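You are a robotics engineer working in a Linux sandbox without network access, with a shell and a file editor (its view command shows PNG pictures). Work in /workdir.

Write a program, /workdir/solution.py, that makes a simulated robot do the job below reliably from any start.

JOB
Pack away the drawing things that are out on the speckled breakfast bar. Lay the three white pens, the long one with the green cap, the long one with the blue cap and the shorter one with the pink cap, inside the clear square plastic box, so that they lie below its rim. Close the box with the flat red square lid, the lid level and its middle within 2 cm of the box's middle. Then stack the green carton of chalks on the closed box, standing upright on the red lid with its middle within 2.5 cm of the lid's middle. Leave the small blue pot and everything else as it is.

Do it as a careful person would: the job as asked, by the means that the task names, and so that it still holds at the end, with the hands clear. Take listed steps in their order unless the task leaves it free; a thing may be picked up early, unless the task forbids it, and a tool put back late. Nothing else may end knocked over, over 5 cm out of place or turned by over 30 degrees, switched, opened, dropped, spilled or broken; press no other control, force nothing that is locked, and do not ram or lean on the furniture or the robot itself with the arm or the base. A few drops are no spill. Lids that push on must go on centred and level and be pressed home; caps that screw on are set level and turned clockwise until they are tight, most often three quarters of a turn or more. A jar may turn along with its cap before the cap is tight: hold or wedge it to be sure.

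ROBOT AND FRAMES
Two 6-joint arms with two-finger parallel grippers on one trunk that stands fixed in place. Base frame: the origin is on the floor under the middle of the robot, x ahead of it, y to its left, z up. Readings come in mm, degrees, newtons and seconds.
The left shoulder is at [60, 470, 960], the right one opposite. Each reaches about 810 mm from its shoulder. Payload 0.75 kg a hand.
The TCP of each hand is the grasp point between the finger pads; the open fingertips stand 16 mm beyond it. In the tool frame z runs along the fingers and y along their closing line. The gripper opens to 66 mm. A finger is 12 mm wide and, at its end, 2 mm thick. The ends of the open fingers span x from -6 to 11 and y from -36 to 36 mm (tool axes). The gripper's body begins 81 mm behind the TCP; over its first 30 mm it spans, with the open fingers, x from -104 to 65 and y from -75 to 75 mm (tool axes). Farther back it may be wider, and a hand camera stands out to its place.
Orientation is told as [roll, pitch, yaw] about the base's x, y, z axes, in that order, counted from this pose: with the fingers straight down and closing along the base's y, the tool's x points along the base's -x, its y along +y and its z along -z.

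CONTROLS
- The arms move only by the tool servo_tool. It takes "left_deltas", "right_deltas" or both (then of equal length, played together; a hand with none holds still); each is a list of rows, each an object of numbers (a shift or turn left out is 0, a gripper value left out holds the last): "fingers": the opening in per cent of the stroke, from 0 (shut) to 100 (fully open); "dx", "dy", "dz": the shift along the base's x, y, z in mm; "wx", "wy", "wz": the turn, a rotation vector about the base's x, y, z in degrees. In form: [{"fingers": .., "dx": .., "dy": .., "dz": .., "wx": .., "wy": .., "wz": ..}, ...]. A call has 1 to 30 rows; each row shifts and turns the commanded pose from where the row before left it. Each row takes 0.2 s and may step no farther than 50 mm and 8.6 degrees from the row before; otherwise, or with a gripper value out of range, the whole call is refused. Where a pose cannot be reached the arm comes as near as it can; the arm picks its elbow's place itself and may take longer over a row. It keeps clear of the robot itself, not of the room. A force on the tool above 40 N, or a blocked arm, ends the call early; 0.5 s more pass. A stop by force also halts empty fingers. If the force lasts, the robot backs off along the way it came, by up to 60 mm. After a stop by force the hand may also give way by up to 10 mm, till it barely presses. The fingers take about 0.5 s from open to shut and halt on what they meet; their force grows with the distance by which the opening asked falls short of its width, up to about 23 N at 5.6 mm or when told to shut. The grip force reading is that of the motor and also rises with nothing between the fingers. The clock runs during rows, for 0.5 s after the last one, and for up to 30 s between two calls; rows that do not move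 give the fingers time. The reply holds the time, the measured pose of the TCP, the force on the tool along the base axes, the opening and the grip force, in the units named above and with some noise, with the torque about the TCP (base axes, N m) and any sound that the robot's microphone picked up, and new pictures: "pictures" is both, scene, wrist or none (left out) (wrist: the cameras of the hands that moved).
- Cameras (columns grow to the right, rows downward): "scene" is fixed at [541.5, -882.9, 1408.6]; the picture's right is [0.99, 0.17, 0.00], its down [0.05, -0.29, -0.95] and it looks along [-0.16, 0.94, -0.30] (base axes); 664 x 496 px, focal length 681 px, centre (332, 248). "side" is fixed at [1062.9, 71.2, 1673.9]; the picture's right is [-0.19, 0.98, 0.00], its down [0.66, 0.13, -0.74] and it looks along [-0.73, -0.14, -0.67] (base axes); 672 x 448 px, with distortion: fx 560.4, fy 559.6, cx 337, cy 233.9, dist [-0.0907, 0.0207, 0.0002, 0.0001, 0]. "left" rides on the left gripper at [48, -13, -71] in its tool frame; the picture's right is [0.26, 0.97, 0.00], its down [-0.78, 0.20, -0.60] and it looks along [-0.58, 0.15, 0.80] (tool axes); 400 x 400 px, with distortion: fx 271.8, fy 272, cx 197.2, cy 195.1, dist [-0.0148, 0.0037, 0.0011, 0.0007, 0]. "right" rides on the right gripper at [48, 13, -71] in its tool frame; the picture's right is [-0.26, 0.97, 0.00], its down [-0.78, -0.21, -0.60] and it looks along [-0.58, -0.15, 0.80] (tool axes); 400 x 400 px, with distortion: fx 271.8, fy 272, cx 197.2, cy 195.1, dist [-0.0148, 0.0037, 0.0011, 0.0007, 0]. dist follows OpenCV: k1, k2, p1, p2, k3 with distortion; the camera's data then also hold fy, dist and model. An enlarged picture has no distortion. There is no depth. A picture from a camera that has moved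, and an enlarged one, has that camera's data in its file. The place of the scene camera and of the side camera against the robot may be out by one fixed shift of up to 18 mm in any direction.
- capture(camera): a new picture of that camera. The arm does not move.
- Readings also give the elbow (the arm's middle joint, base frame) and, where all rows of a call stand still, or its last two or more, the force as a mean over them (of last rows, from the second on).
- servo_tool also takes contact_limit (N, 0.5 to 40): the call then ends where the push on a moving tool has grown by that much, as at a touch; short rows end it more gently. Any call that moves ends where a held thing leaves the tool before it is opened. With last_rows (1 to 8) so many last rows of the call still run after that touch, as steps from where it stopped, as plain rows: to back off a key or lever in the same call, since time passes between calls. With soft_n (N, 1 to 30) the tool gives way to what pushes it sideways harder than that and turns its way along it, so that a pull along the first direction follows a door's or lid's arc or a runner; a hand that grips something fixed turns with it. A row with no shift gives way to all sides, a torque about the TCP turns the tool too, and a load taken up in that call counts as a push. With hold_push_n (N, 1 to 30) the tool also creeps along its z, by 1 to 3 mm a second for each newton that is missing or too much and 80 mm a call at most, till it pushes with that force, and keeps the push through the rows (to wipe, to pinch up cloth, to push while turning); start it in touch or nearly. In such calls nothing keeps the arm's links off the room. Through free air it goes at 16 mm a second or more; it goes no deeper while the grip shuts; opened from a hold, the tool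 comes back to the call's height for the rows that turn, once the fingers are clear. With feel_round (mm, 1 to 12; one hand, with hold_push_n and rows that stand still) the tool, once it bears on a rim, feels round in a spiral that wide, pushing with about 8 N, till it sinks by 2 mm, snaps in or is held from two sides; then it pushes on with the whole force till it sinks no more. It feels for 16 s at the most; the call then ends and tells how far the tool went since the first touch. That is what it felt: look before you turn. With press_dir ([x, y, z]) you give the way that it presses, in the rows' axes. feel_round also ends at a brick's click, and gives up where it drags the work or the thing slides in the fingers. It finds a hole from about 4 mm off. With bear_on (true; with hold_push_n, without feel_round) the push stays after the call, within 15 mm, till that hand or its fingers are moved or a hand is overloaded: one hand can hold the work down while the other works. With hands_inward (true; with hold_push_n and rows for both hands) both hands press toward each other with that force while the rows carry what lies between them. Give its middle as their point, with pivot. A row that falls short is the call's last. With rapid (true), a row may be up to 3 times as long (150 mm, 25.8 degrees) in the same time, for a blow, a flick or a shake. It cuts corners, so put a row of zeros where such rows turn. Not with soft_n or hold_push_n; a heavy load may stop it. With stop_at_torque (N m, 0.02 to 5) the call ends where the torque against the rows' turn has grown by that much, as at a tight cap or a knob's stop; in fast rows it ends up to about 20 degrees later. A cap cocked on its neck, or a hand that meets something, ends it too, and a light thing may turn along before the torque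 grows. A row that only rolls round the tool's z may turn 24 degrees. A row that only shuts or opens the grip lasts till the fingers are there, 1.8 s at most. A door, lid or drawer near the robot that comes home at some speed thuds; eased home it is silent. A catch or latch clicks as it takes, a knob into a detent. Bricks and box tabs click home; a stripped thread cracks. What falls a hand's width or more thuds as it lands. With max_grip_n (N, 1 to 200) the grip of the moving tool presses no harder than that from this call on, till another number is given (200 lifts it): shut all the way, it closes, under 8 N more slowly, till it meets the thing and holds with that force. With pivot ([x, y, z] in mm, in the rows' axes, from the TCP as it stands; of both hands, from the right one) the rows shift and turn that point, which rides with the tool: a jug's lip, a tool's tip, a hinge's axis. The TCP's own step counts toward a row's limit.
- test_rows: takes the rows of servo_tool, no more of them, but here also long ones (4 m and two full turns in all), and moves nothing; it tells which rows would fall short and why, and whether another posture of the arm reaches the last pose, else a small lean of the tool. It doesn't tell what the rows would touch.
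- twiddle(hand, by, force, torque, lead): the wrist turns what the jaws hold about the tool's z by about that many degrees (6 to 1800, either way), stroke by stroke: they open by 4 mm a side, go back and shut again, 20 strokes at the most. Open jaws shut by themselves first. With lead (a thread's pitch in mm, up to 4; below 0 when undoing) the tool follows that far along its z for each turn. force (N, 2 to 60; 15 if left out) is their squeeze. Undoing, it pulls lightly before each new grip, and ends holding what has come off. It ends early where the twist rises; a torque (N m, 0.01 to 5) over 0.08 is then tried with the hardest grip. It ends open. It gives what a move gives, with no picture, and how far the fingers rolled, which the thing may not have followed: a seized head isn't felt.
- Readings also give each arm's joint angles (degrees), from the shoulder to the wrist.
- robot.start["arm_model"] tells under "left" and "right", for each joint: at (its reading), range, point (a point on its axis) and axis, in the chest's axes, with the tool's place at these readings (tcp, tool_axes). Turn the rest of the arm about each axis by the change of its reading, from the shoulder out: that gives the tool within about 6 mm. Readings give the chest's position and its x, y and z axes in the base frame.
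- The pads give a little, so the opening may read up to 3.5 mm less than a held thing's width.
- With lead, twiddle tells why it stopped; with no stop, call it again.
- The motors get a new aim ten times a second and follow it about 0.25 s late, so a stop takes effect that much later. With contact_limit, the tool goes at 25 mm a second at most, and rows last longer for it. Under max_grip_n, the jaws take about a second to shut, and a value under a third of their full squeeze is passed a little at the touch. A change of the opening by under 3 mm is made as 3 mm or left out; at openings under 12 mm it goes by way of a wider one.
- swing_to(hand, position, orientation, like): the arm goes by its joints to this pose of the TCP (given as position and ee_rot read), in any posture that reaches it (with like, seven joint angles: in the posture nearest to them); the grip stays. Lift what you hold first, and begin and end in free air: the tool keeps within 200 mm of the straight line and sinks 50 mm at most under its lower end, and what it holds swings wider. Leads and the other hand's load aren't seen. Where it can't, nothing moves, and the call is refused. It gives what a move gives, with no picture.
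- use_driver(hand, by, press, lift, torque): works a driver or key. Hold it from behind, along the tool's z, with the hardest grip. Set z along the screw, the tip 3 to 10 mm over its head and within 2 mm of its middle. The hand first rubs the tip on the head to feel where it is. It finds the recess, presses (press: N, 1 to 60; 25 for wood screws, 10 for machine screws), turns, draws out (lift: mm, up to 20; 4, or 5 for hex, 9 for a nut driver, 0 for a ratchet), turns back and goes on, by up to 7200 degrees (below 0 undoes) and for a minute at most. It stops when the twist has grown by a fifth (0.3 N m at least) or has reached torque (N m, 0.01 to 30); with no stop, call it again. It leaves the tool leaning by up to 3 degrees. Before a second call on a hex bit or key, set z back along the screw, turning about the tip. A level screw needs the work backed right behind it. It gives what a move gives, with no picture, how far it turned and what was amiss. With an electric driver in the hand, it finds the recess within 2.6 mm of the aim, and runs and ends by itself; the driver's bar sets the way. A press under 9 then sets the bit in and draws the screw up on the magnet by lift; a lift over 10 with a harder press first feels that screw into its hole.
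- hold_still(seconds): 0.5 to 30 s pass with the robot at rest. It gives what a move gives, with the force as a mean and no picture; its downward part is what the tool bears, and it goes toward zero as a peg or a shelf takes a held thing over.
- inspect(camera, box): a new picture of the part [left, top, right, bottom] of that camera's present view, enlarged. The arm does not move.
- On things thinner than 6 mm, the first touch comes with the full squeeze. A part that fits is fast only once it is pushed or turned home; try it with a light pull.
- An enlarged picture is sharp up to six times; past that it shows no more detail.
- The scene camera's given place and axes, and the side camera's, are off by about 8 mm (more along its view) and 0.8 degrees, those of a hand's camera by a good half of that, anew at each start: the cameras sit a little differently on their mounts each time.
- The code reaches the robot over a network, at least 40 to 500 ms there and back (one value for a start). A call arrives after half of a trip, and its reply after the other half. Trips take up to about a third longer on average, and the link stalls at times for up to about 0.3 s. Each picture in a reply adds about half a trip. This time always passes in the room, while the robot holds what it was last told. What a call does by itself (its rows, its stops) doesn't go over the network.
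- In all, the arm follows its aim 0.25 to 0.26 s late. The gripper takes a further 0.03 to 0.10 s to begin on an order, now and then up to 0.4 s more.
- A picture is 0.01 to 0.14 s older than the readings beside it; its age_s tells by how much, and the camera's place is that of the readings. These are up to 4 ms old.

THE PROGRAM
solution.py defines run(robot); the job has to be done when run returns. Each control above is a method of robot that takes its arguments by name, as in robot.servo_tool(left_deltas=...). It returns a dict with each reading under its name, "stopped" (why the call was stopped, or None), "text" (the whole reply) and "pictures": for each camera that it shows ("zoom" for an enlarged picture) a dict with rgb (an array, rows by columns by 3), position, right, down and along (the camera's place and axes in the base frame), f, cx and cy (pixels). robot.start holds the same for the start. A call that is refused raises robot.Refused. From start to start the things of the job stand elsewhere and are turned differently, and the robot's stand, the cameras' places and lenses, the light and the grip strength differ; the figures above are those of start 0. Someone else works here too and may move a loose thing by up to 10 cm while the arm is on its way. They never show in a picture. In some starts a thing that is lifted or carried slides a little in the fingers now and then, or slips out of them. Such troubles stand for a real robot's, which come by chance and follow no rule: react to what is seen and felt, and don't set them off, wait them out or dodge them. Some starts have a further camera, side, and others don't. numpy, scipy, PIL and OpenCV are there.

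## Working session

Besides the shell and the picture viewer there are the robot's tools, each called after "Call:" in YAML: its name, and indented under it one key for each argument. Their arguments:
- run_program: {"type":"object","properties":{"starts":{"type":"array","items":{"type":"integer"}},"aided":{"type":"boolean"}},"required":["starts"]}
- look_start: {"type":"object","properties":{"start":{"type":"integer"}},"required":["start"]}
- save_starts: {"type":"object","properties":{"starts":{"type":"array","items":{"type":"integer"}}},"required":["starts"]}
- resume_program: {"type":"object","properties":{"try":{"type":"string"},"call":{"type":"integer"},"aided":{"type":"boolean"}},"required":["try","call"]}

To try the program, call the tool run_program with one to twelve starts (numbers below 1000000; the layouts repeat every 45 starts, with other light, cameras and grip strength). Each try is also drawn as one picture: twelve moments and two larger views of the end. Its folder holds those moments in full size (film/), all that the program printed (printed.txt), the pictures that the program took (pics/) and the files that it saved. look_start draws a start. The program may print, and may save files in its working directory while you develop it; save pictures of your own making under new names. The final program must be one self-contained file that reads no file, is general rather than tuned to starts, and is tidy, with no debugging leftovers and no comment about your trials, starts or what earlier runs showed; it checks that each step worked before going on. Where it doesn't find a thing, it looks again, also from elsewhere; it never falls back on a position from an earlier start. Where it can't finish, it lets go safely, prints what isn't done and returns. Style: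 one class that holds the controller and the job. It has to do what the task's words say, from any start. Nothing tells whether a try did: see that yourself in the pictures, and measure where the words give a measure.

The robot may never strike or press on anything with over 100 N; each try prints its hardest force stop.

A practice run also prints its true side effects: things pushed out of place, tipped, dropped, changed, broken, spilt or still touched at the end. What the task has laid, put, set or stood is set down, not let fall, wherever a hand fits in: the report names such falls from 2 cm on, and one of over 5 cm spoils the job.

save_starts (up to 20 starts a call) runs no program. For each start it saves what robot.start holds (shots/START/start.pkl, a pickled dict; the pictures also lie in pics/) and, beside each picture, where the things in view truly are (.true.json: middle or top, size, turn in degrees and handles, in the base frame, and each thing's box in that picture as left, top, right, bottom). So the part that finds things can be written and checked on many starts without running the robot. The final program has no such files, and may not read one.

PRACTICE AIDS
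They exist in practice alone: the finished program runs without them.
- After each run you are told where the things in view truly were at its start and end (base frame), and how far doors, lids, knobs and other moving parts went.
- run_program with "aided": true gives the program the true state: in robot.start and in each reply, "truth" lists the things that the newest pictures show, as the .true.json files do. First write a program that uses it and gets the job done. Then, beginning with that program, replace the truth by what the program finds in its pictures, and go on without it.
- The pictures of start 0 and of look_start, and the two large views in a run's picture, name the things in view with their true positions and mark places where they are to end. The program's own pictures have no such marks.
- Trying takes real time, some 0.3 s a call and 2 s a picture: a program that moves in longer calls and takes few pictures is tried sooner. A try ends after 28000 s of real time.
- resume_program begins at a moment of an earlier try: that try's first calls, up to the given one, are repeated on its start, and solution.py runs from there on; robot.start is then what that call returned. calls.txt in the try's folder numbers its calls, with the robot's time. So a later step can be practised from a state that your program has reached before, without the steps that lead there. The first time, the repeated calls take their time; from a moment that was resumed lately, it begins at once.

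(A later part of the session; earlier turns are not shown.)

```bash
cd /workdir && cat src/a_head.py src/b_kin.py
```

```text
"""Pack three pens into a clear box, close it with its lid and stand a carton on top.

The arms' readings are off by degrees, so every hand picture is placed against a map of the
bar's speckles. That calibrates the arms and gives the places of all things in one frame, in
which the bar's top lies at z = BAR. Lengths are in mm, angles in degrees, poses 4 x 4 matrices.
"""
from collections import Counter
from contextlib import contextmanager, suppress
from types import SimpleNamespace as Record

import cv2
import numpy as np
from scipy.linalg import block_diag
from scipy.spatial.transform import Rotation

HANDS = ("left", "right")
MIRROR = {"left": -1.0, "right": 1.0}
OTHER = {"left": "right", "right": "left"}
UP = np.array([0.0, 0.0, 1.0])
ROUNDS, RETRIES = 50, 4

# The arms: links, working ranges, and the degrees by which friction and weight (per N m) hold a joint back.
TOOL_DOWN = np.diag([-1.0, 1.0, -1.0])
TOOL_IN_FLANGE = np.array([[0.0, 0.0, 1.0], [0.0, 1.0, 0.0], [-1.0, 0.0, 0.0]])
UPPER_ARM, ELBOW_OFFSET, FOREARM, WRIST = 300.0, 59.55, 300.0, 199.7
JOINT_LOW = np.array([-160.0, -70.0, 24.0, -168.0, 14.0, -168.0])
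JOINT_HIGH = np.array([160.0, 64.0, 166.0, 168.0, 120.0, 168.0])
JOINT_COST = np.array([1.0, 1.0, 0.8, 0.5, 0.6, 0.35])
REST = np.array([25.0, -38.0, 102.0, 0.0, 105.0, 0.0])
FRICTION = np.array([0.17, 0.5, 0.4, 0.1, 0.22, 0.2])
FRICTION_PER_TORQUE = np.array([0.0, 0.085, 0.0, 0.0, 0.0, 0.0])
SAG = np.array([0.0, 0.21, 0.1, 0.7, 0.5, 0.0])
STROKE, TIP, FINGER_MIDDLE = 66.0, 16.0, 3.0
PADS = np.array([FINGER_MIDDLE, 0.0, TIP - 7])

# The bar, its map (one cell a mm), and the part of it that the hands can work on.
BAR = 910.0
MAP_ORIGIN, MAP_SHAPE, PATCH = np.array([150.0, -700.0]), (800, 1300), 13
WORK_MIDDLE, WORK_REACH = np.array([520.0, 0.0]), np.array([280.0, 470.0])

# The things. A pen has a length, a width and its cap's length; the lid is a plate with a plug under it.
PENS = {"green": (135.0, 13.0, 38.0), "blue": (135.0, 13.0, 38.0), "pink": (96.0, 14.0, 27.0)}
BOX, BOX_HEIGHT, BOX_WALL, BOX_CORNER, BOX_TAPER = 150.0, 70.0, 3.0, 11.5, 3.5
LID, PLATE, PLUG_DEPTH = 156.0, 7.5, 5.5
POT, POT_HEIGHT = 100.0, 50.0
CARTON = np.array([88.0, 39.0, 180.0])
THINGS = ("lid", "carton", "box", *PENS)
HALVES = {"box": np.array([BOX, BOX, BOX_HEIGHT]) / 2, "lid": np.array([LID, LID, PLATE + PLUG_DEPTH]) / 2,
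          "pot": np.array([POT, POT, POT_HEIGHT]) / 2, "carton": CARTON / 2,
          **{name: np.array([length, width, width]) / 2 for name, (length, width, _) in PENS.items()}}

# How deep the lid is pinched, how it slopes with its plug on the rim, and the carton's squeeze in N.
LID_BITE, LID_SLOPE, CARTON_GRIP = 22.0, 2.4, 12.0

# How a fitted thing may shift and turn, and by how many pixels (mean, spread) a colour spills over its outline.
LEVEL, LOOSE = np.diag([1, 1, 0.001, 0.001, 0.001, 0.7]), np.diag([1, 1, 0.7, 0.6, 0.6, 0.7])
IN_GRIP = np.diag([10.0, 1.5, 10.0, 2.0, 8.0, 1.5])
SWELL = {"red": (-0.4, 0.2), "white": (0.6, 0.6)}


class Trouble(Exception):
    """A step cannot go on as it was planned."""


SETBACKS = (Trouble, ValueError, cv2.error)


def called(name):
    return f"the {name} pen" if name in PENS else f"the {name}"


def about(axis, angle):
    """Rotations about a coordinate axis (0, 1 or 2) by any array of angles."""
    a = np.radians(np.asarray(angle, float))
    i, j = (axis + 1) % 3, (axis + 2) % 3
    m = np.zeros(a.shape + (3, 3))
    m[..., axis, axis] = 1.0
    m[..., i, i] = m[..., j, j] = np.cos(a)
    m[..., j, i] = np.sin(a)
    m[..., i, j] = -np.sin(a)
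    return m


def turn(vector):
    """Rotation matrices from rotation vectors."""
    flat = Rotation.from_rotvec(np.radians(vector).reshape(-1, 3)).as_matrix()
    return flat.reshape(np.shape(vector) + (3,))


def turn_of(matrix):
    """Rotation vectors from rotation matrices."""
    flat = Rotation.from_matrix(matrix.reshape(-1, 3, 3)).as_rotvec(degrees=True)
    return flat.reshape(matrix.shape[:-1])


def pose(position=(0.0, 0.0, 0.0), rotation=np.eye(3)):
    position, rotation = np.asarray(position, float), np.asarray(rotation, float)
    t = np.zeros(np.broadcast_shapes(position.shape[:-1], rotation.shape[:-2]) + (4, 4))
    t[..., :3, :3], t[..., :3, 3], t[..., 3, 3] = rotation, position, 1.0
    return t


def moved(t, shift, spin=None):
    """The pose shifted, and turned about its own origin, along the base's axes."""
    rotation = t[..., :3, :3] if spin is None else turn(spin) @ t[..., :3, :3]
    return pose(t[..., :3, 3] + shift, rotation)


def offset(a, b):
    """The shift and the turn that take pose a to pose b, as six numbers."""
    spin = turn_of(b[..., :3, :3] @ np.swapaxes(a[..., :3, :3], -1, -2))
    return np.concatenate([b[..., :3, 3] - a[..., :3, 3], spin], -1)


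def carry(t, points):
    """Points given in the frame of t, in the frame that t is given in."""
    return points @ np.swapaxes(t[..., :3, :3], -1, -2) + t[..., None, :3, 3]


def grid(*axes):
    """Every combination of the given values, one a row."""
    return np.stack(np.meshgrid(*axes, indexing="ij"), -1).reshape(-1, len(axes)).astype(float)


def unit(v):
    return v / np.linalg.norm(v, axis=-1, keepdims=True)


def heading(angle):
    return about(2, angle)[..., 0]


def yaw_of(t):
    return np.degrees(np.arctan2(t[..., 1, 0], t[..., 0, 0]))


def levelled(t, height):
    return pose([t[0, 3], t[1, 3], height], about(2, yaw_of(t)))


def wrap(angle, period):
    return (angle + period / 2) % period - period / 2


def ramp(value, low, high):
    return np.clip((value - low) / (high - low), 0, 1)


def corners(half):
    return grid(*([-h, h] for h in half))


def body_points(name):
    """Points all through a thing, in its own frame."""
    return grid(*(np.linspace(-h, h, 2 + int(h / 10)) for h in HALVES[name]))


def merit_of(plan):
    return plan.merit if plan else -np.inf


def blur(image, sigma):
    return cv2.GaussianBlur(image, (0, 0), sigma)


def shrink(mask, size):
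    return cv2.erode(mask.astype(np.uint8), np.ones((size, size), np.uint8)) > 0


class Packer:
    """The controller of both arms and the job."""

    def __init__(self, robot):
        self.robot = robot
        self.reading = dict(robot.start)
        self.random = np.random.default_rng(1)
        self.shoulder, self.command, self.given_mount = {}, {}, {}
        for hand in HANDS:
            joint = robot.start["arm_model"][hand]["point"][1]
            self.shoulder[hand] = np.add(robot.start["chest position"], joint)
            self.command[hand] = self.read_pose(hand)
            self.given_mount[hand] = np.linalg.inv(self.command[hand]) @ self.camera_pose(
                robot.start["pictures"][hand])
        self.arm_error = {hand: np.zeros(21) for hand in HANDS}
        self.slack = {hand: np.zeros(6) for hand in HANDS}
        self.drift, self.held = dict.fromkeys(HANDS), dict.fromkeys(HANDS)
        self.tint = dict.fromkeys(HANDS, (0.06, -0.21))
        self.bar_shift = 0.0
        self.edge = 250.0
        self.map = None
        self.things = {}
        self.packed, self.lost = set(), set()
        self.alarms = Counter()
        self.looked_from = {hand: [] for hand in HANDS}
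        self.way_out = dict.fromkeys(HANDS)
        self.box_pushed = np.zeros(3)
        self.fences, self.been = {}, []

    # ------------------------------------------------------------------ kinematics

    def chain(self, hand, q):
        """The tool's pose as read, and a point on and the axis of every joint."""
        q, m = np.asarray(q, float), MIRROR[hand]
        waist = about(2, m * q[..., 0])
        upper = waist @ about(1, q[..., 1])
        fore = upper @ about(1, q[..., 2] - 90)
        bent = fore @ about(0, m * q[..., 3]) @ about(1, q[..., 4])
        flange = bent @ about(0, m * q[..., 5])
        elbow = self.shoulder[hand] + upper @ [ELBOW_OFFSET, 0, UPPER_ARM]
        wrist = elbow + FOREARM * fore[..., 0]
        shoulder = np.broadcast_to(self.shoulder[hand], elbow.shape)
        points = np.stack([shoulder, shoulder, elbow, wrist, wrist, wrist], -2)
        axes = np.stack([m * waist[..., 2], upper[..., 1], fore[..., 1], m * fore[..., 0],
                         bent[..., 1], m * flange[..., 0]], -2)
        return pose(wrist + WRIST * flange[..., 0], flange @ TOOL_IN_FLANGE), points, axes

    def inverse(self, hand, t):
        """Joint angles with the wrist bent forward; out of reach, the elbow comes out below 0."""
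        m, upper = MIRROR[hand], np.hypot(UPPER_ARM, ELBOW_OFFSET)
        w = t[..., :3, 3] - WRIST * t[..., :3, 2] - self.shoulder[hand]
        far = np.linalg.norm(w, axis=-1)
        azimuth = np.degrees(np.arctan2(w[..., 1], w[..., 0]))
        rise = np.degrees(np.arcsin(w[..., 2] / far))
        above, below = (np.degrees(np.arccos(np.clip((a * a + far * far - b * b) / (2 * a * far), -1, 1)))
                        for a, b in ((upper, FOREARM), (FOREARM, upper)))
        shoulder = np.degrees(np.arctan2(UPPER_ARM, ELBOW_OFFSET)) - rise - above
        elbow = 90 - shoulder - rise + below
        fore = about(2, azimuth) @ about(1, shoulder + elbow - 90)
        r = np.swapaxes(fore, -1, -2) @ t[..., :3, :3] @ TOOL_IN_FLANGE.T
        wrist = np.degrees([np.arctan2(r[..., 1, 0], -r[..., 2, 0]), np.arccos(np.clip(r[..., 0, 0], -1, 1)),
                            np.arctan2(r[..., 0, 1], r[..., 0, 2])])
        elbow = np.where(far < upper + FOREARM, elbow, -1.0)
        return np.stack([m * azimuth, shoulder, elbow, m * wrist[0], wrist[1], m * wrist[2]], -1)

    def weight_torque(self, hand, q):
        """The torque in N m that the arm's own weight puts on each joint."""
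        t, points, axes = self.chain(hand, q)
        elbow, wrist = points[..., 2, :], points[..., 3, :]
        links = ((0.3 * points[..., 0, :] + 0.7 * elbow, 0.8, 2), ((elbow + wrist) / 2, 0.75, 3),
                 (wrist + 80 * t[..., :3, 2] - 10 * t[..., :3, 0], 0.75, 6))
        torque = np.zeros(np.shape(q))
        for centre, mass, n in links:
            moment = np.cross(centre[..., None, :] - points[..., :n, :], -9.81e-3 * mass * UP)
            torque[..., :n] += np.sum(moment * axes[..., :n, :], -1)
        return torque

    def joint_error(self, hand, q, error):
        """How far the joints truly are from their readings: an offset, and bending under weight."""
        return error[:6] + error[6:12] * self.weight_torque(hand, q)

    def mount(self, hand, error=None):
        """The pose of the hand's camera in the tool's frame."""
        error = self.arm_error[hand] if error is None else error
        return moved(self.given_mount[hand], error[15:18], error[18:21])

    def model_tool(self, hand, q, error):
        """The tool's pose for these errors of the arm: of its joints (12), its foot (3) and its camera (6)."""
        t = self.chain(hand, q + self.joint_error(hand, q, error))[0]
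        return moved(t, error[12:15] + self.bar_shift * UP)

    def local_drift(self, hand, q):
        """What the hand's last picture added to the arm model; it fades away from there."""
        if self.drift[hand] is None:
            return np.zeros(np.shape(q))
        at, drift = self.drift[hand]
        return drift * np.exp(-np.sum(((q - at) * JOINT_COST / 45) ** 2, -1))[..., None]

    def tool_at(self, hand, q):
        """Where the fingers truly are at these joint readings."""
        drift = self.local_drift(hand, q)
        return moved(self.model_tool(hand, q, self.arm_error[hand]), drift[..., :3], drift[..., 3:])

    def joints_for(self, hand, tool):
        """The joint readings at which the fingers truly are at this pose."""
        error = self.arm_error[hand]
        q = self.inverse(hand, tool) - error[:6]
        for _ in range(2):
            drift = self.local_drift(hand, q)
            bare = moved(tool, -drift[..., :3] - error[12:15] - self.bar_shift * UP, -drift[..., 3:])
            q = self.inverse(hand, bare) - self.joint_error(hand, q, error)
        return q

    @staticmethod
    def leeway(q):
        """Degrees left to the nearest end of the joints' working ranges."""
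        return np.minimum(q - JOINT_LOW, JOINT_HIGH - q).min(-1)

    def read_pose(self, hand):
        rotation = Rotation.from_euler("xyz", self.reading[hand + "_ee_rot"], degrees=True).as_matrix()
        return pose(self.reading[hand + "_position"], rotation @ TOOL_DOWN)

    def joints(self, hand):
        """The six joint readings, refined from the tool's reading, which is told more finely."""
        coarse = np.delete(np.array(self.reading[hand + "_joint angles"], float), 2)
        fine = self.inverse(hand, self.read_pose(hand))
        return fine if np.abs(fine - coarse).max() < 0.6 else coarse

    def tool(self, hand):
        return self.tool_at(hand, self.joints(hand))

    def gap(self, hand):
        return float(self.reading[hand + "_finger_gap"])

    # ------------------------------------------------------------------ clearance

    @staticmethod
    def finger_points(gap, side, depths):
        """Points round one finger at these depths (0 is its tip, 1 its widest part)."""
        s, across, outer = grid(depths, [0, 0.5, 1], [0, 1]).T
        x = (-2 - (26 - 8 * outer) * s) * (1 - across) + (8 + (23 - 8 * outer) * s) * across
        return np.c_[x, side * (gap / 2 + 7 * s + outer * (2 + 23 * s)), TIP - 71 * s]

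    def hand_points(self, hand, gap):
        """Balls (x, y, z, radius) in the tool's frame that cover the hand."""
        fingers = np.vstack([self.finger_points(gap, side, np.linspace(0, 1, 13)) for side in (-1, 1)])
        parts = [(fingers, (TIP - fingers[:, 2]) / 70),
                 (grid([-22, 0, 22], [-gap / 2 - 30, gap / 2 + 30], [-68]), 2),
                 (grid([-15, 15], np.linspace(-68, 68, 11), [-88, -99]), 8),
                 (np.array([[53, 14 * MIRROR[hand], -76], [35, 14 * MIRROR[hand], -82]]), 16),
                 (grid([-90, -65], [-11, 11], [-103, -122]), 18),
                 (grid([-35, 0], [0], [-125, -160]), 36)]
        return np.vstack([np.c_[points, np.broadcast_to(radius, len(points))] for points, radius in parts])

    def arm_blocks(self, hand):
        """Name -> pose and half sizes of blocks that cover an arm as it stands."""
        tool, (_, points, axes) = self.tool(hand), self.chain(hand, self.joints(hand))
        parts = {"fingertips": ([3, 0, 0], [14, self.gap(hand) / 2 + 13, 16]),
                 "fingers": ([3, 0, -48], [28, self.gap(hand) / 2 + 30, 32]),
                 "rail": ([0, 0, -93], [22, 76, 13]), "palm": ([-18, 0, -102], [88, 32, 40]),
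                 "wrist": ([0, 0, -185], [42, 42, 55])}
        blocks = {name: (tool @ pose(middle), np.array(half)) for name, (middle, half) in parts.items()}
        for name, a, b, size in (("upper arm", points[0], points[2], 60), ("forearm", points[2], points[3], 42)):
            frame = np.c_[unit(b - a), axes[2], np.cross(unit(b - a), axes[2])]
            blocks[name] = (pose((a + b) / 2, frame), np.array([UPPER_ARM / 2 + 35, size, size]))
        return blocks

    def thing_blocks(self, skip=()):
        """Name -> pose and half sizes of the known things; a held one is where its hand is."""
        for hand, load in self.held.items():
            if load:
                self.things[load.name] = self.tool(hand) @ load.pose
        return {name: (t, HALVES[name]) for name, t in self.things.items() if name not in skip}

    @staticmethod
    def block_distance(points, t, half, rounding=0.0):
        """The signed distance from a block, whose upright edges may be rounded."""
        d = np.abs((points - t[:3, 3]) @ t[:3, :3]) - half
        x, y, z = d[..., 0] + rounding, d[..., 1] + rounding, d[..., 2]
        side = np.hypot(np.maximum(x, 0), np.maximum(y, 0)) + np.minimum(np.maximum(x, y), 0) - rounding
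        return np.hypot(np.maximum(side, 0), np.maximum(z, 0)) + np.minimum(np.maximum(side, z), 0)

    def box_distance(self, points, inside):
        """The distance from the box taken as solid or, for what goes inside, as a well."""
        t, half = self.things["box"], HALVES["box"]
        outer = self.block_distance(points, t, half, BOX_CORNER)
        if not inside:
            return outer
        shaft = -self.block_distance(points, t, half + [-BOX_WALL, -BOX_WALL, 1000], BOX_CORNER - BOX_WALL)
        above = points[..., 2] - t[2, 3] - half[2]
        shaft += BOX_TAPER * np.minimum(above, 0) / BOX_HEIGHT
        return np.where(above > 0, np.maximum(outer, np.hypot(np.maximum(shaft, 0), above)), shaft)

    @staticmethod
    def rod_distance(points, a, b):
        along, rel = (b - a)[..., None, :], points - a[..., None, :]
        s = np.clip(np.sum(rel * along, -1) / np.sum(along * along, -1), 0, 1)
        return np.linalg.norm(rel - s[..., None] * along, axis=-1)

    def clearance(self, hand, q, gap=None, skip=(), low=False, inside=False, load=None, alone=False):
        """The least distance of the arm and its load from everything else, per row of joints.

        With low, the fingertips and the load may come down to the bar; with inside, into the box.
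        With alone, the other arm is left out.
        """
        q = np.atleast_2d(q)
        if len(q) == 0:
            return np.zeros(0)
        if len(q) > 400:
            return np.concatenate([self.clearance(hand, part, gap, skip, low, inside, load, alone)
                                   for part in np.array_split(q, len(q) // 400 + 1)])
        tool, joints = self.tool_at(hand, q), self.chain(hand, q)[1]
        balls = self.hand_points(hand, self.gap(hand) if gap is None else gap)
        may_be_low = balls[:, 2] > -25
        load = load or self.held[hand]
        if load:
            points = carry(load.pose, body_points(load.name))
            balls = np.vstack([balls, np.c_[points, np.zeros(len(points))]])
            may_be_low, skip = np.r_[may_be_low, np.ones(len(points), bool)], (*skip, load.name)
        own = carry(tool, balls[:, :3])
        shoulder, elbow, wrist = joints[:, 0], joints[:, 2], joints[:, 3]
        to_self = np.minimum(self.rod_distance(own, shoulder - 90 * UP, shoulder - 60 * UP) - 85,
                             self.rod_distance(own, shoulder, elbow) - 45)
        to_forearm = self.rod_distance(own, elbow, 0.3 * elbow + 0.7 * wrist) - 22
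        least = (np.minimum(to_self, 3 * to_forearm - 2 * balls[:, 3]) - balls[:, 3]).min(-1)
        s = np.linspace(0, 1, 7)[:, None]
        links = [elbow[:, None] * (1 - s) + end[:, None] * s for end in (wrist, (shoulder + elbow) / 2)]
        points = np.concatenate([own] + links, 1)
        radius = np.r_[balls[:, 3], np.full(2 * len(s), 42.0)]
        blocks = {"bar": (pose([self.edge + 600, 0, BAR - 300]), [600, 1500, 300]),
                  "stand": (pose([-40, 0, 735]), [190, 650, 100]), "mast": (pose([-195, 0, 1200]), [45, 45, 400]),
                  **self.fences, **self.thing_blocks(skip), **({} if alone else self.arm_blocks(OTHER[hand]))}
        for name, (t, half) in blocks.items():
            d = (self.box_distance(points, inside) if name == "box" else self.block_distance(points, t, half)) - radius
            if name == "bar" and low:
                d[:, :len(balls)] += 30 * may_be_low
            least = np.minimum(least, d.min(-1))
        return least

    # ------------------------------------------------------------------ motion

    def call(self, control, **arguments):
        try:
            reply = getattr(self.robot, control)(**arguments)
        except self.robot.Refused as refusal:
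            raise Trouble(f"{control} was refused: {refusal}") from refusal
        self.reading.update(reply)
        return reply

    def send(self, hand, poses, **options):
        """Command a list of poses, one a row; False where the arm stopped or fell short."""
        for first in range(0, len(poses), 30):
            part = np.array([self.command[hand], *poses[first:first + 30]])
            rows = [dict(zip(("dx", "dy", "dz", "wx", "wy", "wz"), map(float, step)))
                    for step in offset(part[:-1], part[1:])]
            reply = self.call("servo_tool", **{hand + "_deltas": rows}, **options)
            self.command[hand] = part[-1]
            if reply["stopped"] or "out of reach" in reply["text"]:
                self.command[hand], self.slack[hand] = self.read_pose(hand), np.zeros(6)
                return False
        return True

    def follow(self, hand, path, step=30.0):
        """Go through joint readings, leading each joint by what its friction holds back."""
        path = np.vstack([self.joints(hand), path])
        fine = np.vstack([np.linspace(a, b, 8, endpoint=False) for a, b in zip(path, path[1:])] + [path[-1]])
        tools = self.chain(hand, fine)[0]
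        moves = offset(tools[:-1], tools[1:])
        effort = np.maximum.reduce([np.linalg.norm(moves[:, :3], axis=1) / step,
                                    np.linalg.norm(moves[:, 3:], axis=1) / min(6.5, step / 3.5),
                                    np.abs(np.diff(fine, axis=0)).max(1) / 7]) + 1e-9
        total = np.r_[0, np.cumsum(effort)]
        rows = int(np.ceil(total[-1]))
        ease = [0.4, 0.7] if rows > 3 else []
        marks = np.cumsum([0, *ease, *np.ones(rows - len(ease) // 2), *ease[::-1]])
        qs = np.stack([np.interp(marks * total[-1] / marks[-1], total, joint) for joint in fine.T], -1)
        slack = [self.slack[hand]]
        for change in np.diff(qs, axis=0):
            slack.append(np.clip(slack[-1] + change / 0.15, -1, 1))
        torque = self.weight_torque(hand, qs)
        lag = SAG * torque - np.array(slack) * (FRICTION + FRICTION_PER_TORQUE * np.abs(torque))
        aims, last = self.chain(hand, qs - lag)[0], self.command[hand]
        aims = pose(aims[:, :3, 3] + last[:3, 3] - aims[0, :3, 3], aims[:, :3, :3] @ aims[0, :3, :3].T @ last[:3, :3])
        poses = []
        for t in aims[1:]:
            move = offset(last, t)
            n = int(max(np.linalg.norm(move[:3]) / 48, np.linalg.norm(move[3:]) / 8.3)) + 1
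            poses += [moved(last, move[:3] * k / n, move[3:] * k / n) for k in range(1, n + 1)]
            last = t
        self.slack[hand] = slack[-1]
        if not self.send(hand, poses + [last]):
            self.check_hold()
            raise Trouble(f"the {hand} arm was stopped on its way")

    def settle(self, hand, tool, within, tries):
        """Trim the joints till the fingers are at this pose or get no nearer; returns the distance left."""
        before = np.inf
        for attempt in range(tries + 1):
            miss = offset(self.tool(hand), tool)
            left = max(np.linalg.norm(miss[:3]), 1.3 * np.linalg.norm(miss[3:]))
            if left < within * (1 + 0.15 * attempt) or attempt == tries or left > max(0.8 * before, 3):
                return left
            before = left
            self.follow(hand, self.joints_for(hand, tool), step=10)

    def line(self, hand, start, end, spacing=12.0):
        """Joint readings along a straight move of the tool."""
        move = offset(start, end)
        n = int(max(np.linalg.norm(move[:3]), 3 * np.linalg.norm(move[3:])) / spacing) + 1
        s = np.linspace(0, 1, n + 1)[1:, None]
        return self.joints_for(hand, moved(start, s * move[:3], s * move[3:]))

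    def slide(self, hand, tool, step=15.0):
        """Move the tool straight to a pose."""
        path = self.line(hand, self.tool(hand), tool)
        jumps = np.abs(np.diff(np.vstack([self.joints(hand), path]), axis=0))
        if self.leeway(path).min() < -5 or jumps.max() > 40:
            raise Trouble(f"the {hand} arm cannot move straight to there")
        self.follow(hand, path, step)

    def route(self, hand, goal, margin, straight):
        """Joint readings along a free way, or None; with straight, the tool moves in straight lines."""
        start = self.joints(hand)
        ends = np.minimum(self.clearance(hand, [start, goal]), margin)
        tips = self.tool_at(hand, np.array([start, goal]))

        def path_through(stops):
            path = [start[None]]
            for a, b in zip(stops, stops[1:]):
                if straight:
                    q = self.line(hand, *self.tool_at(hand, np.array([a, b])))
                    if self.leeway(q).min() < -3 or np.abs(np.diff(np.vstack([a, q, b]), axis=0)).max() > 25:
                        return None
                else:
                    q = np.linspace(a, b, int(np.abs((b - a) * JOINT_COST).max() / 2) + 2)[1:]
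                away = np.linalg.norm(self.tool_at(hand, q)[:, None, :3, 3] - tips[:, :3, 3], axis=-1)
                if np.any(self.clearance(hand, q) < np.minimum(margin, (ends - 2 + 0.12 * away).min(-1))):
                    return None
                path.append(q)
            return np.vstack(path)[1:]

        path = path_through([start, goal])
        if path is not None:
            return path
        shifts = self.random.uniform([-130, -60, 0], [20, 60, 190], (180, 1, 3))
        shifts *= self.random.uniform(0.2, 1, (180, 1, 1))
        shifts[:60, :, :2] *= 0.15
        share = self.random.uniform(0, 0.4, (180, 2, 1)) * [[1], [-1]] + [[0], [1]]
        share[::3] = [[0], [1]]
        base, move = (start + share * (goal - start)).reshape(-1, 6), share.reshape(-1, 1) * offset(*tips)
        tools = moved(tips[0], move[:, :3], move[:, 3:]) if straight else self.tool_at(hand, base)
        vias = self.joints_for(hand, moved(tools, np.repeat(shifts, 2, 1).reshape(-1, 3)))
        vias = np.clip(vias, np.minimum(JOINT_LOW + 2, base), np.maximum(JOINT_HIGH - 2, base)).reshape(-1, 2, 6)
        if not straight:
            vias = np.concatenate([vias, [[(1 - a) * start + a * REST, (1 - b) * goal + b * REST]
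                                          for a, b in grid([0.3, 0.6, 1], [0.3, 0.6, 1])]])
        vias = vias[self.clearance(hand, vias.reshape(-1, 6)).reshape(-1, 2).min(-1) > 0.8 * margin]
        ways = sorted((np.array([start, *via, goal]) for via in vias),
                      key=lambda way: np.linalg.norm(np.diff(way, axis=0) * JOINT_COST, axis=1).sum())
        return next((path for path in map(path_through, ways) if path is not None), None)

    def withdraw(self, hand):
        """Take a hand that is among things back out the way it was meant to leave."""
        tool, self.way_out[hand] = self.way_out[hand], None
        if tool is not None:
            self.slide(hand, tool, 12)

    def travel(self, hand, goal):
        """Go to these joint readings round everything; a load is carried slowly, and level if it can be."""
        self.withdraw(hand)
        loaded = self.held[hand] is not None
        for straight, margin in [(True, 18), (True, 10)] * loaded + [(False, 22), (False, 11)]:
            path = self.route(hand, goal, margin, straight)
            if path is not None:
                return self.follow(hand, path, 20.0 if loaded else 35.0)
        raise Trouble(f"the {hand} arm has no free way")

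    def stop_by(self, hand, tool):
        """Travel to a pose if the arm has room there; says whether it did."""
        q = self.joints_for(hand, tool)
        free = self.leeway(q) > 0 and self.clearance(hand, q)[0] > 20
        if free:
            self.travel(hand, q)
        return free

    def rest(self, hand):
        if np.abs(self.joints(hand) - REST).max() > 6:
            self.travel(hand, REST)

    def set_gap(self, hand, gap, force=200.0):
        if abs(self.gap(hand) - gap) > 1:
            rows = [{"fingers": float(np.clip(100 * gap / STROKE, 0, 100))}, {"dx": 0.0}]
            self.call("servo_tool", **{hand + "_deltas": rows}, max_grip_n=force)
```

```bash
cd /workdir && cat src/f_lid.py src/g_carton.py src/z_tail.py dev.py
```

```text
    # ------------------------------------------------------------------ the lid

    def seat(self):
        """The lid's pose on the closed box, in the quarter turn that is nearest to how it lies."""
        box = self.things["box"]
        quarter = 90 * np.round((yaw_of(self.things["lid"]) - yaw_of(box)) / 90)
        return box @ pose((BOX_HEIGHT / 2 + PLATE - HALVES["lid"][2]) * UP, about(2, quarter))

    @staticmethod
    def seated(lid):
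        """Whether a lid lies level at the height that it has only with its plug in the box."""
        top = lid[2, 3] + HALVES["lid"][2] - BAR
        return abs(top - BOX_HEIGHT - PLATE) < 1.9 and lid[2, 2] > np.cos(np.radians(1.2))

    def closed(self):
        if not {"lid", "box"} <= set(self.things) or self.holder("lid"):
            return False
        return self.apart("lid", "box") < 16 and self.seated(self.things["lid"])

    @staticmethod
    def pitched(tool, tilt):
        """A hand with one finger over the other, turned about its tips to point down by this angle."""
        angle = (tilt + np.degrees(np.arcsin(tool[..., 2, 2]))) * np.sign(tool[..., 2, 1])
        return tool @ pose(TIP * UP, about(0, angle)) @ pose(-TIP * UP)

    def plan_lid(self):
        """The best way to pinch the lid's edge, the fingers pointing at its middle."""
        lid = self.things["lid"]
        azimuth, tilt, flip = grid((np.arange(0, 360, 90)[:, None] + np.arange(-30, 31, 10)).ravel(),
                                   [3, 7, 11, 16, 22], [-90, 90]).T
        toward, axes = heading(azimuth), about(2, azimuth) @ about(1, 90 + tilt) @ about(2, flip)
        reach = (LID / 2 - LID_BITE) / np.cos(np.radians(wrap(azimuth, 90)))
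        grips = lid @ pose(0.5 * UP - reach[:, None] * toward - axes @ [FINGER_MIDDLE, 0, TIP], axes)
        bonus = -0.25 * np.abs(tilt - 4) - 0.006 * wrap(azimuth, 90) ** 2
        return self.choose("lid", grips, -55 * toward @ lid[:3, :3].T, bonus, 32.0, self.lid_place, enough=12.0,
                           skip=["pot"] * bool(self.apart("lid", "pot") < 3))

    def lid_left_short(self, load, quarter, tilt):
        """The hand's pose with the lid lying on the box, so far short that a finger fits under it."""
        tool = np.linalg.inv(load.pose)
        side = 90 * np.round(np.degrees(np.arctan2(tool[1, 2], tool[0, 2])) / 90)
        bite = LID / 2 + (carry(tool, self.finger_points(0, 1, [0])) @ heading(side)).max()
        short = max(bite - (LID - BOX) / 2 + 5, 14.0)
        lid = pose([-short, 0, BOX_HEIGHT / 2 + 4.3], about(1, LID_SLOPE) @ about(2, -side))
        return self.pitched(self.things["box"] @ pose(rotation=about(2, quarter)) @ lid @ tool, tilt)

    def lid_place(self, hand, load, near):
        """The best side and slope from which to lay the held lid on the box's rim."""
        quarter, tilt = grid([0, 90, 180, 270], [2, 5, 9, 13, 17]).T
        tools = self.lid_left_short(load, quarter, tilt)
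        options = dict(gap=30.0, skip=["box", *PENS], load=load, enough=12.0)
        backs = -40 * unit(tools[:, :3, 2] * [1, 1, 0])
        bonus = np.minimum(self.merits(hand, tools, 55 * UP, **options) - 9, 0) - 0.3 * tilt + 4
        bonus -= 9 * ~self.carried_straight(hand, near, tools)
        place = self.best_pose(hand, tools, backs, bonus, near, **options)
        place.way = quarter[place.index], tilt[place.index]
        return place

    def slide_lid_forward(self):
        """Slide a lid that lies on the bar toward the front edge, where a finger gets under it; says whether it did."""
        lid, plans = self.things["lid"], []
        for side in heading(np.arange(0, 360, 90)) @ lid[:3, :3].T:
            direction, spot = unit(side * [1, 1, 0]), lid[:3, 3] - LID / 2 * side + HALVES["lid"][2] * UP
            distance = min((lid[0, 3] - self.edge - 38) / max(-direction[0], 0.01), 90)
            room = min(self.room_at("lid", moved(lid, share * distance * direction)) for share in (0.5, 1))
            if direction[0] < -0.4 and distance > 8 and room > min(self.room_at("lid", lid), 0) - 3:
                plans.append(self.plan_push(spot, direction, distance, 9, skip=["lid"], low=True))
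                plans[-1].merit -= 5 * direction[0]
        plan = max(plans, key=merit_of, default=None)
        if not np.isfinite(merit_of(plan)):
            return False
        self.push(plan, "lid")
        self.things["lid"] = moved(lid, plan.run - 9 * unit(plan.run))
        return True

    def lay_lid(self):
        """Carry the lid to the box and leave it lying on the rim, a little short of its seat."""
        if not self.holder("lid"):
            if self.apart("lid", "box") > BOX:
                self.search("box")
            plan, fallen = self.plan_lid(), self.things["lid"][2, 3] < BAR + POT_HEIGHT - 5
            if fallen and merit_of(plan) < 0 and self.slide_lid_forward():
                return
            if not plan:
                raise Trouble("no hand can get at the lid")
            hand = self.take(plan, (5, 17))
            self.held[hand].pose = np.linalg.inv(self.pitched(np.linalg.inv(plan.load.pose), -1.0))
            self.way_out[hand] = None
            self.slide(hand, moved(self.pitched(self.tool(hand), 1.0), 30 * UP), 8)
            self.watch(hand, self.snap(OTHER[hand]))
        hand = self.holder("lid")
        self.check_hold()
        load = self.held[hand]
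        place = self.lid_place(hand, load, self.joints(hand))
        if not np.isfinite(place.merit):
            self.put_back(hand)
            raise Trouble("the lid cannot be brought onto the box as it is held")

        def touching():
            """The pose in which the far end of the lid, as it is held, comes down on the rim."""
            tool = self.lid_left_short(load, *place.way)
            lowest = carry(tool @ load.pose, corners([LID / 2 - 6, LID / 2 - 6, 0]) - UP)[:, 2].min()
            return moved(tool, max(BAR + BOX_HEIGHT - lowest, 0) * UP)

        self.lower(hand, "box", touching, (18, 7))
        lying = self.lid_left_short(load, *place.way)
        self.slide(hand, touching(), 5)
        self.check_hold()
        self.way_out[hand] = moved(lying, -40 * unit(lying[:3, 2] * [1, 1, 0]))
        self.let_go(hand, 30)
        self.things["lid"] = self.pitched(lying, LID_SLOPE - 1) @ load.pose
        self.slide(hand, lying, 5)
        self.settle(hand, lying, 2.0, 1)
        self.withdraw(hand)
        self.search("lid", [self.snap(OTHER[hand])])

    def close_box(self):
        """Bring the lid one step nearer to its seat: carry it over, or push it home along the rim."""
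        seat, lid = self.seat(), self.things["lid"]
        miss = offset(lid, seat)
        shift = miss[:3] @ seat[:3, :3]
        sunk = carry(lid, corners([LID / 2 - 3, LID / 2 - 3, 0]) - UP)[:, 2].min() < BAR + BOX_HEIGHT - 4
        if self.holder("lid") or np.abs(shift).max() > 45 or (sunk and self.plan_lid()):
            return self.lay_lid()
        axis = np.abs(shift[:2]).argmax()
        direction = np.sign(shift[axis]) * seat[:3, axis]
        distance = abs(shift[axis]) + 0.5 * abs(miss[5]) + 0.5
        spot = np.r_[lid[:2, 3] - (LID / 2 + 0.5 * abs(miss[5])) * direction[:2], BAR + BOX_HEIGHT + 13]
        self.push(self.plan_push(spot, direction, distance, 12, skip=["lid"]), "lid")
        self.things["lid"] = moved(seat, -shift[1 - axis] * seat[:3, 1 - axis])
        self.search("lid")
        if not self.closed():
            self.search("box")

    # ------------------------------------------------------------------ the carton

    def carton_seat(self):
        return self.things["lid"][:3, 3] + (HALVES["lid"][2] + HALVES["carton"][2]) * UP

    def stacked(self):
        carton = self.things["carton"]
        miss = np.abs(carton[:3, 3] - self.carton_seat())
        return not self.holder("carton") and np.hypot(*miss[:2]) < 15 and miss[2] < 8 and carton[2, 2] > 0.99

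    def plan_carton(self, then):
        """The best way to take the carton by its broad faces, over its middle."""
        lean, skew, flip, depth, aside = grid(np.arange(-90, 91, 7.5), np.arange(-24, 25, 8), [0, 180],
                                              [24, 45], [0, 12, 24, 30]).T
        axes = about(2, skew) @ about(1, lean) @ about(2, flip) @ TOOL_DOWN
        pads = np.c_[aside * np.sign(lean), np.zeros(len(lean)), HALVES["carton"][2] - depth]
        grips = self.things["carton"] @ pose(pads - axes @ [FINGER_MIDDLE, 0, 5], axes)
        bonus = -0.02 * np.abs(lean) - 0.5 * np.abs(skew) - 0.05 * depth - 0.25 * aside
        bonus[np.abs(skew) > 8 + 0.7 * aside] = -np.inf
        backs = -75 * unit(grips[:, :3, 2] - 0.3 * UP)
        return self.choose("carton", grips, backs, bonus, 62.0, then, enough=15.0)

    def carton_on_lid(self, load, yaw):
        return pose(self.carton_seat(), about(2, yaw)) @ np.linalg.inv(load.pose)

    def carton_place(self, hand, load, near):
        """The best turn in which to stand the held carton on the lid."""
        yaws = np.arange(0, 360, 10)
        tools = self.carton_on_lid(load, yaws)
        options = dict(gap=62.0, skip=["box", "lid", *PENS], load=load, enough=15.0)
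        backs = -65 * unit(tools[:, :3, 2] * [1, 1, 0.5] - 0.25 * UP)
        bonus = np.minimum(self.merits(hand, tools, 35 * UP, **options) - 9, 0)
        bonus -= 9 * ~self.carried_straight(hand, near, tools)
        place = self.best_pose(hand, tools, backs, bonus, near, **options)
        place.yaw = yaws[place.index]
        return place

    def lift_carton(self, plan):
        """Take the carton gently off the bar; it turns its broad faces square to the fingers as they shut."""
        hand = self.take(plan, (30, 48), CARTON_GRIP)
        load, self.way_out[hand] = self.held[hand], None
        twist = np.degrees(np.cross(load.pose[:3, 1], [0, np.sign(load.pose[1, 1]), 0]))
        load.pose = pose(PADS, turn(twist)) @ pose(-PADS) @ load.pose
        load.origin = load.origin @ np.linalg.inv(plan.load.pose) @ load.pose
        self.slide(hand, moved(self.tool(hand), 15 * UP), 8)
        return hand

    def stand_carton_aside(self, pen):
        """Stand the carton elsewhere on the bar if it bars the way to a pen; says whether it did."""
        def helps():
            return self.plan_lid() and (merit_of(self.plan_pen(pen)) > 4 or self.plan_room(pen, 2))

        def set_down(hand, load, near):
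            tool = moved(self.tool_at(hand, near[None]), shift)
            return self.best_pose(hand, tool, 30 * UP, 0.0, near, gap=62.0, load=load, low=True)

        with self.supposing("carton", moved(self.things["carton"], 1000 * UP)):
            if not helps():
                return False
        for shift in self.better_spots("carton", 40, 45, helps):
            plan = self.plan_carton(set_down)
            if merit_of(plan) > 3:
                hand = self.lift_carton(plan)
                self.held[hand].origin = moved(self.held[hand].origin, shift)
                self.put_back(hand)
                return True
        return False

    def stack_carton(self):
        """Take the carton, stand it on the middle of the lid and see where it stands."""
        if not self.holder("carton"):
            plan = self.plan_carton(self.carton_place)
            if not plan:
                raise Trouble("no hand can get at the carton")
            self.lift_carton(plan)
        hand = self.holder("carton")
        self.check_hold()
        load = self.held[hand]
        place = self.carton_place(hand, load, self.joints(hand))
        if not np.isfinite(place.merit):
            self.put_back(hand)
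            raise Trouble("the carton cannot be brought onto the lid as it is held")
        self.lower(hand, "lid", lambda: self.carton_on_lid(load, place.yaw), (10,))
        self.slide(hand, moved(self.carton_on_lid(load, place.yaw), -1.5 * UP), 4)
        self.check_hold()
        self.way_out[hand] = moved(self.tool(hand), place.back)
        self.let_go(hand, STROKE)
        self.withdraw(hand)
        self.things["carton"] = pose(self.carton_seat(), about(2, place.yaw))
        self.search("carton", [self.snap(OTHER[hand])])

    # ------------------------------------------------------------------ the job

    def open_steps(self):
        """The things that are not yet where they belong, in the order of the job."""
        if "pot" not in self.things:
            return [*PENS, "lid", "carton"]
        pens = sorted((name for name in PENS if name not in self.packed), key=lambda name: not self.holder(name))
        on_top = not self.holder("carton") and self.things["carton"][2, 3] > BAR + BOX_HEIGHT + CARTON[2] / 2 - 10
        return pens + ["lid"] * (not on_top and not self.closed()) + ["carton"] * (not self.stacked())

    def work(self):
        """Do the next step that is open; says whether the job is done."""
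        for hand in HANDS:
            self.withdraw(hand)
        if "pot" not in self.things:
            self.survey()
        self.search_lost(["lid", "carton", "box", *self.open_steps()[:1]])
        name = next(iter(self.open_steps()), None)
        for hand, load in self.held.items():
            if load and load.name != name:
                self.put_back(hand)
        if name in self.lost:
            return False
        if name in PENS:
            self.pack_pen(name)
        elif name == "lid":
            self.close_box()
        elif name == "carton":
            self.stack_carton()
        self.alarms.clear()
        return name is None

    def finish(self):
        """Set down what is held and take the hands clear."""
        for hand in sorted(HANDS, key=lambda hand: not self.held[hand]):
            for _ in range(3):
                try:
                    if self.held[hand]:
                        self.put_back(hand)
                    self.rest(hand)
                    break
                except SETBACKS as trouble:
                    print(f"Trouble: {trouble}.")

    def run(self):
        """Work until the job is done or the same trouble keeps coming, then clear off and report."""
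        troubles = Counter()
        for _ in range(ROUNDS):
            try:
                if self.work():
                    break
                troubles.clear()
            except SETBACKS as trouble:
                print(f"Trouble: {trouble}.")
                troubles[str(trouble)] += 1
                if troubles[str(trouble)] == RETRIES:
                    break
        self.finish()
        words = {"lid": "the box is not closed", "carton": "the carton does not stand on the lid"}
        left = [words.get(name, f"{called(name)} is not in the box") for name in self.open_steps()]
        if left:
            print(f"Not done: {'; '.join(left)}.")
        else:
            print("The pens are in the box, the lid is on and the carton stands on it.")


def run(robot):
    Packer(robot).run()

import pickle, time, traceback
TN={'lid':'food box lid','carton':'chalks box','box':'food box','green':'green felt pen','blue':'blue felt pen','pink':'pink marker pen'}
class Dev(Packer):
    def __init__(s, robot):
        np.set_printoptions(precision=1,suppress=True,linewidth=220)
        super().__init__(robot); s.log=[('start',{},robot.start)]; s.f=open('dev.txt','w'); s.views=[]; s.t0=time.time(); s.depth=0
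    def note(s,*a):
        print('[%d t%.0f w%.0f]'%(len(s.log)-1,s.reading['time'],time.time()-s.t0),' '*s.depth,*a,file=s.f,flush=True)
    def call(s, control, **a):
        r=super().call(control,**a); s.log.append((control,a,r))
        ex=[l for l in r['text'].split('\n') if ' hand ' in l]
        if ex or r.get('stopped'): s.note('!!',ex,r.get('stopped'))
        return r
    def snap(s,hand):
        for _,o,_ in s.views[:-6]: o.__dict__.pop('colours',None)
        v=super().snap(hand); s.views.append((len(s.log)-1,v,dict(s.things)))
        s.note('snap',hand,'#%d'%(len(s.views)-1),v.placed,s.drift[hand][1] if v.placed else '', 'q',np.round(v.q).astype(int)); return v
    def settle(s,hand,tool,*a,**k):
        n=len(s.log); m0=offset(s.tool(hand),tool); r=super().settle(hand,tool,*a,**k); s.note('settle',hand,m0,'->',offset(s.tool(hand),tool),len(s.log)-n); return r
    def know(s,name,t):
        old=s.things.get(name); super().know(name,t); t=s.things[name]
        s.note('know',name,t[:3,3],'yaw %.1f'%yaw_of(t),'tilt %.1f'%np.degrees(np.arccos(min(1,t[2,2]))),'' if old is None else offset(old,t))
    def watch0(s,hand,view,*a):
        load=s.held[hand]; old=load.pose
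        try: return Packer.watch(s,hand,view,*a)
        finally: s.note('in hand',load.name,offset(old,load.pose))
    def set_gap(s,hand,gap,*a,**k):
        n=len(s.log); super().set_gap(hand,gap,*a,**k)
        if len(s.log)>n: s.note('gap',hand,gap,'->',s.gap(hand),s.reading[hand+'_grasp_force'])
    def dump(s):
        for _,v,_ in s.views: v.__dict__.pop('colours',None)
        st={k:v for k,v in s.__dict__.items() if k not in ('robot','f','log','views') and not callable(v)}
        pickle.dump(s.log,open('log.pkl','wb')); pickle.dump((st,s.views),open('state.pkl','wb'))
def traced(name):
    def f(s,*a,**k):
        s.note('>',name,*[x for x in a if isinstance(x,(str,int,float))]); s.depth+=1
        try: r=(Dev.watch0 if name=='watch' else getattr(Packer,name))(s,*a,**k)
        except Trouble as e: s.depth-=1; s.note('<',name,'TROUBLE',e); raise
        s.depth-=1
        if hasattr(r,'merit'): s.note('<',name,'merit %.1f'%r.merit,getattr(r,'hand',''))
        elif isinstance(r,(set,bool,np.bool_)): s.note('<',name,r)
        return r
    return f
for n in 'survey search review verify measure take push plan_pen make_room pack_pen cap_in_box plan_lid close_box lay_lid lower oversee watch stack_carton plan_carton stand_carton_aside lift_carton put_back finish'.split():
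    if hasattr(Packer,n): setattr(Dev,n,traced(n))
def run(robot):
    d=Dev(robot)
    try: job(d)
    except Exception: d.note(traceback.format_exc()); print(traceback.format_exc()[-600:])
    finally: d.dump()
```

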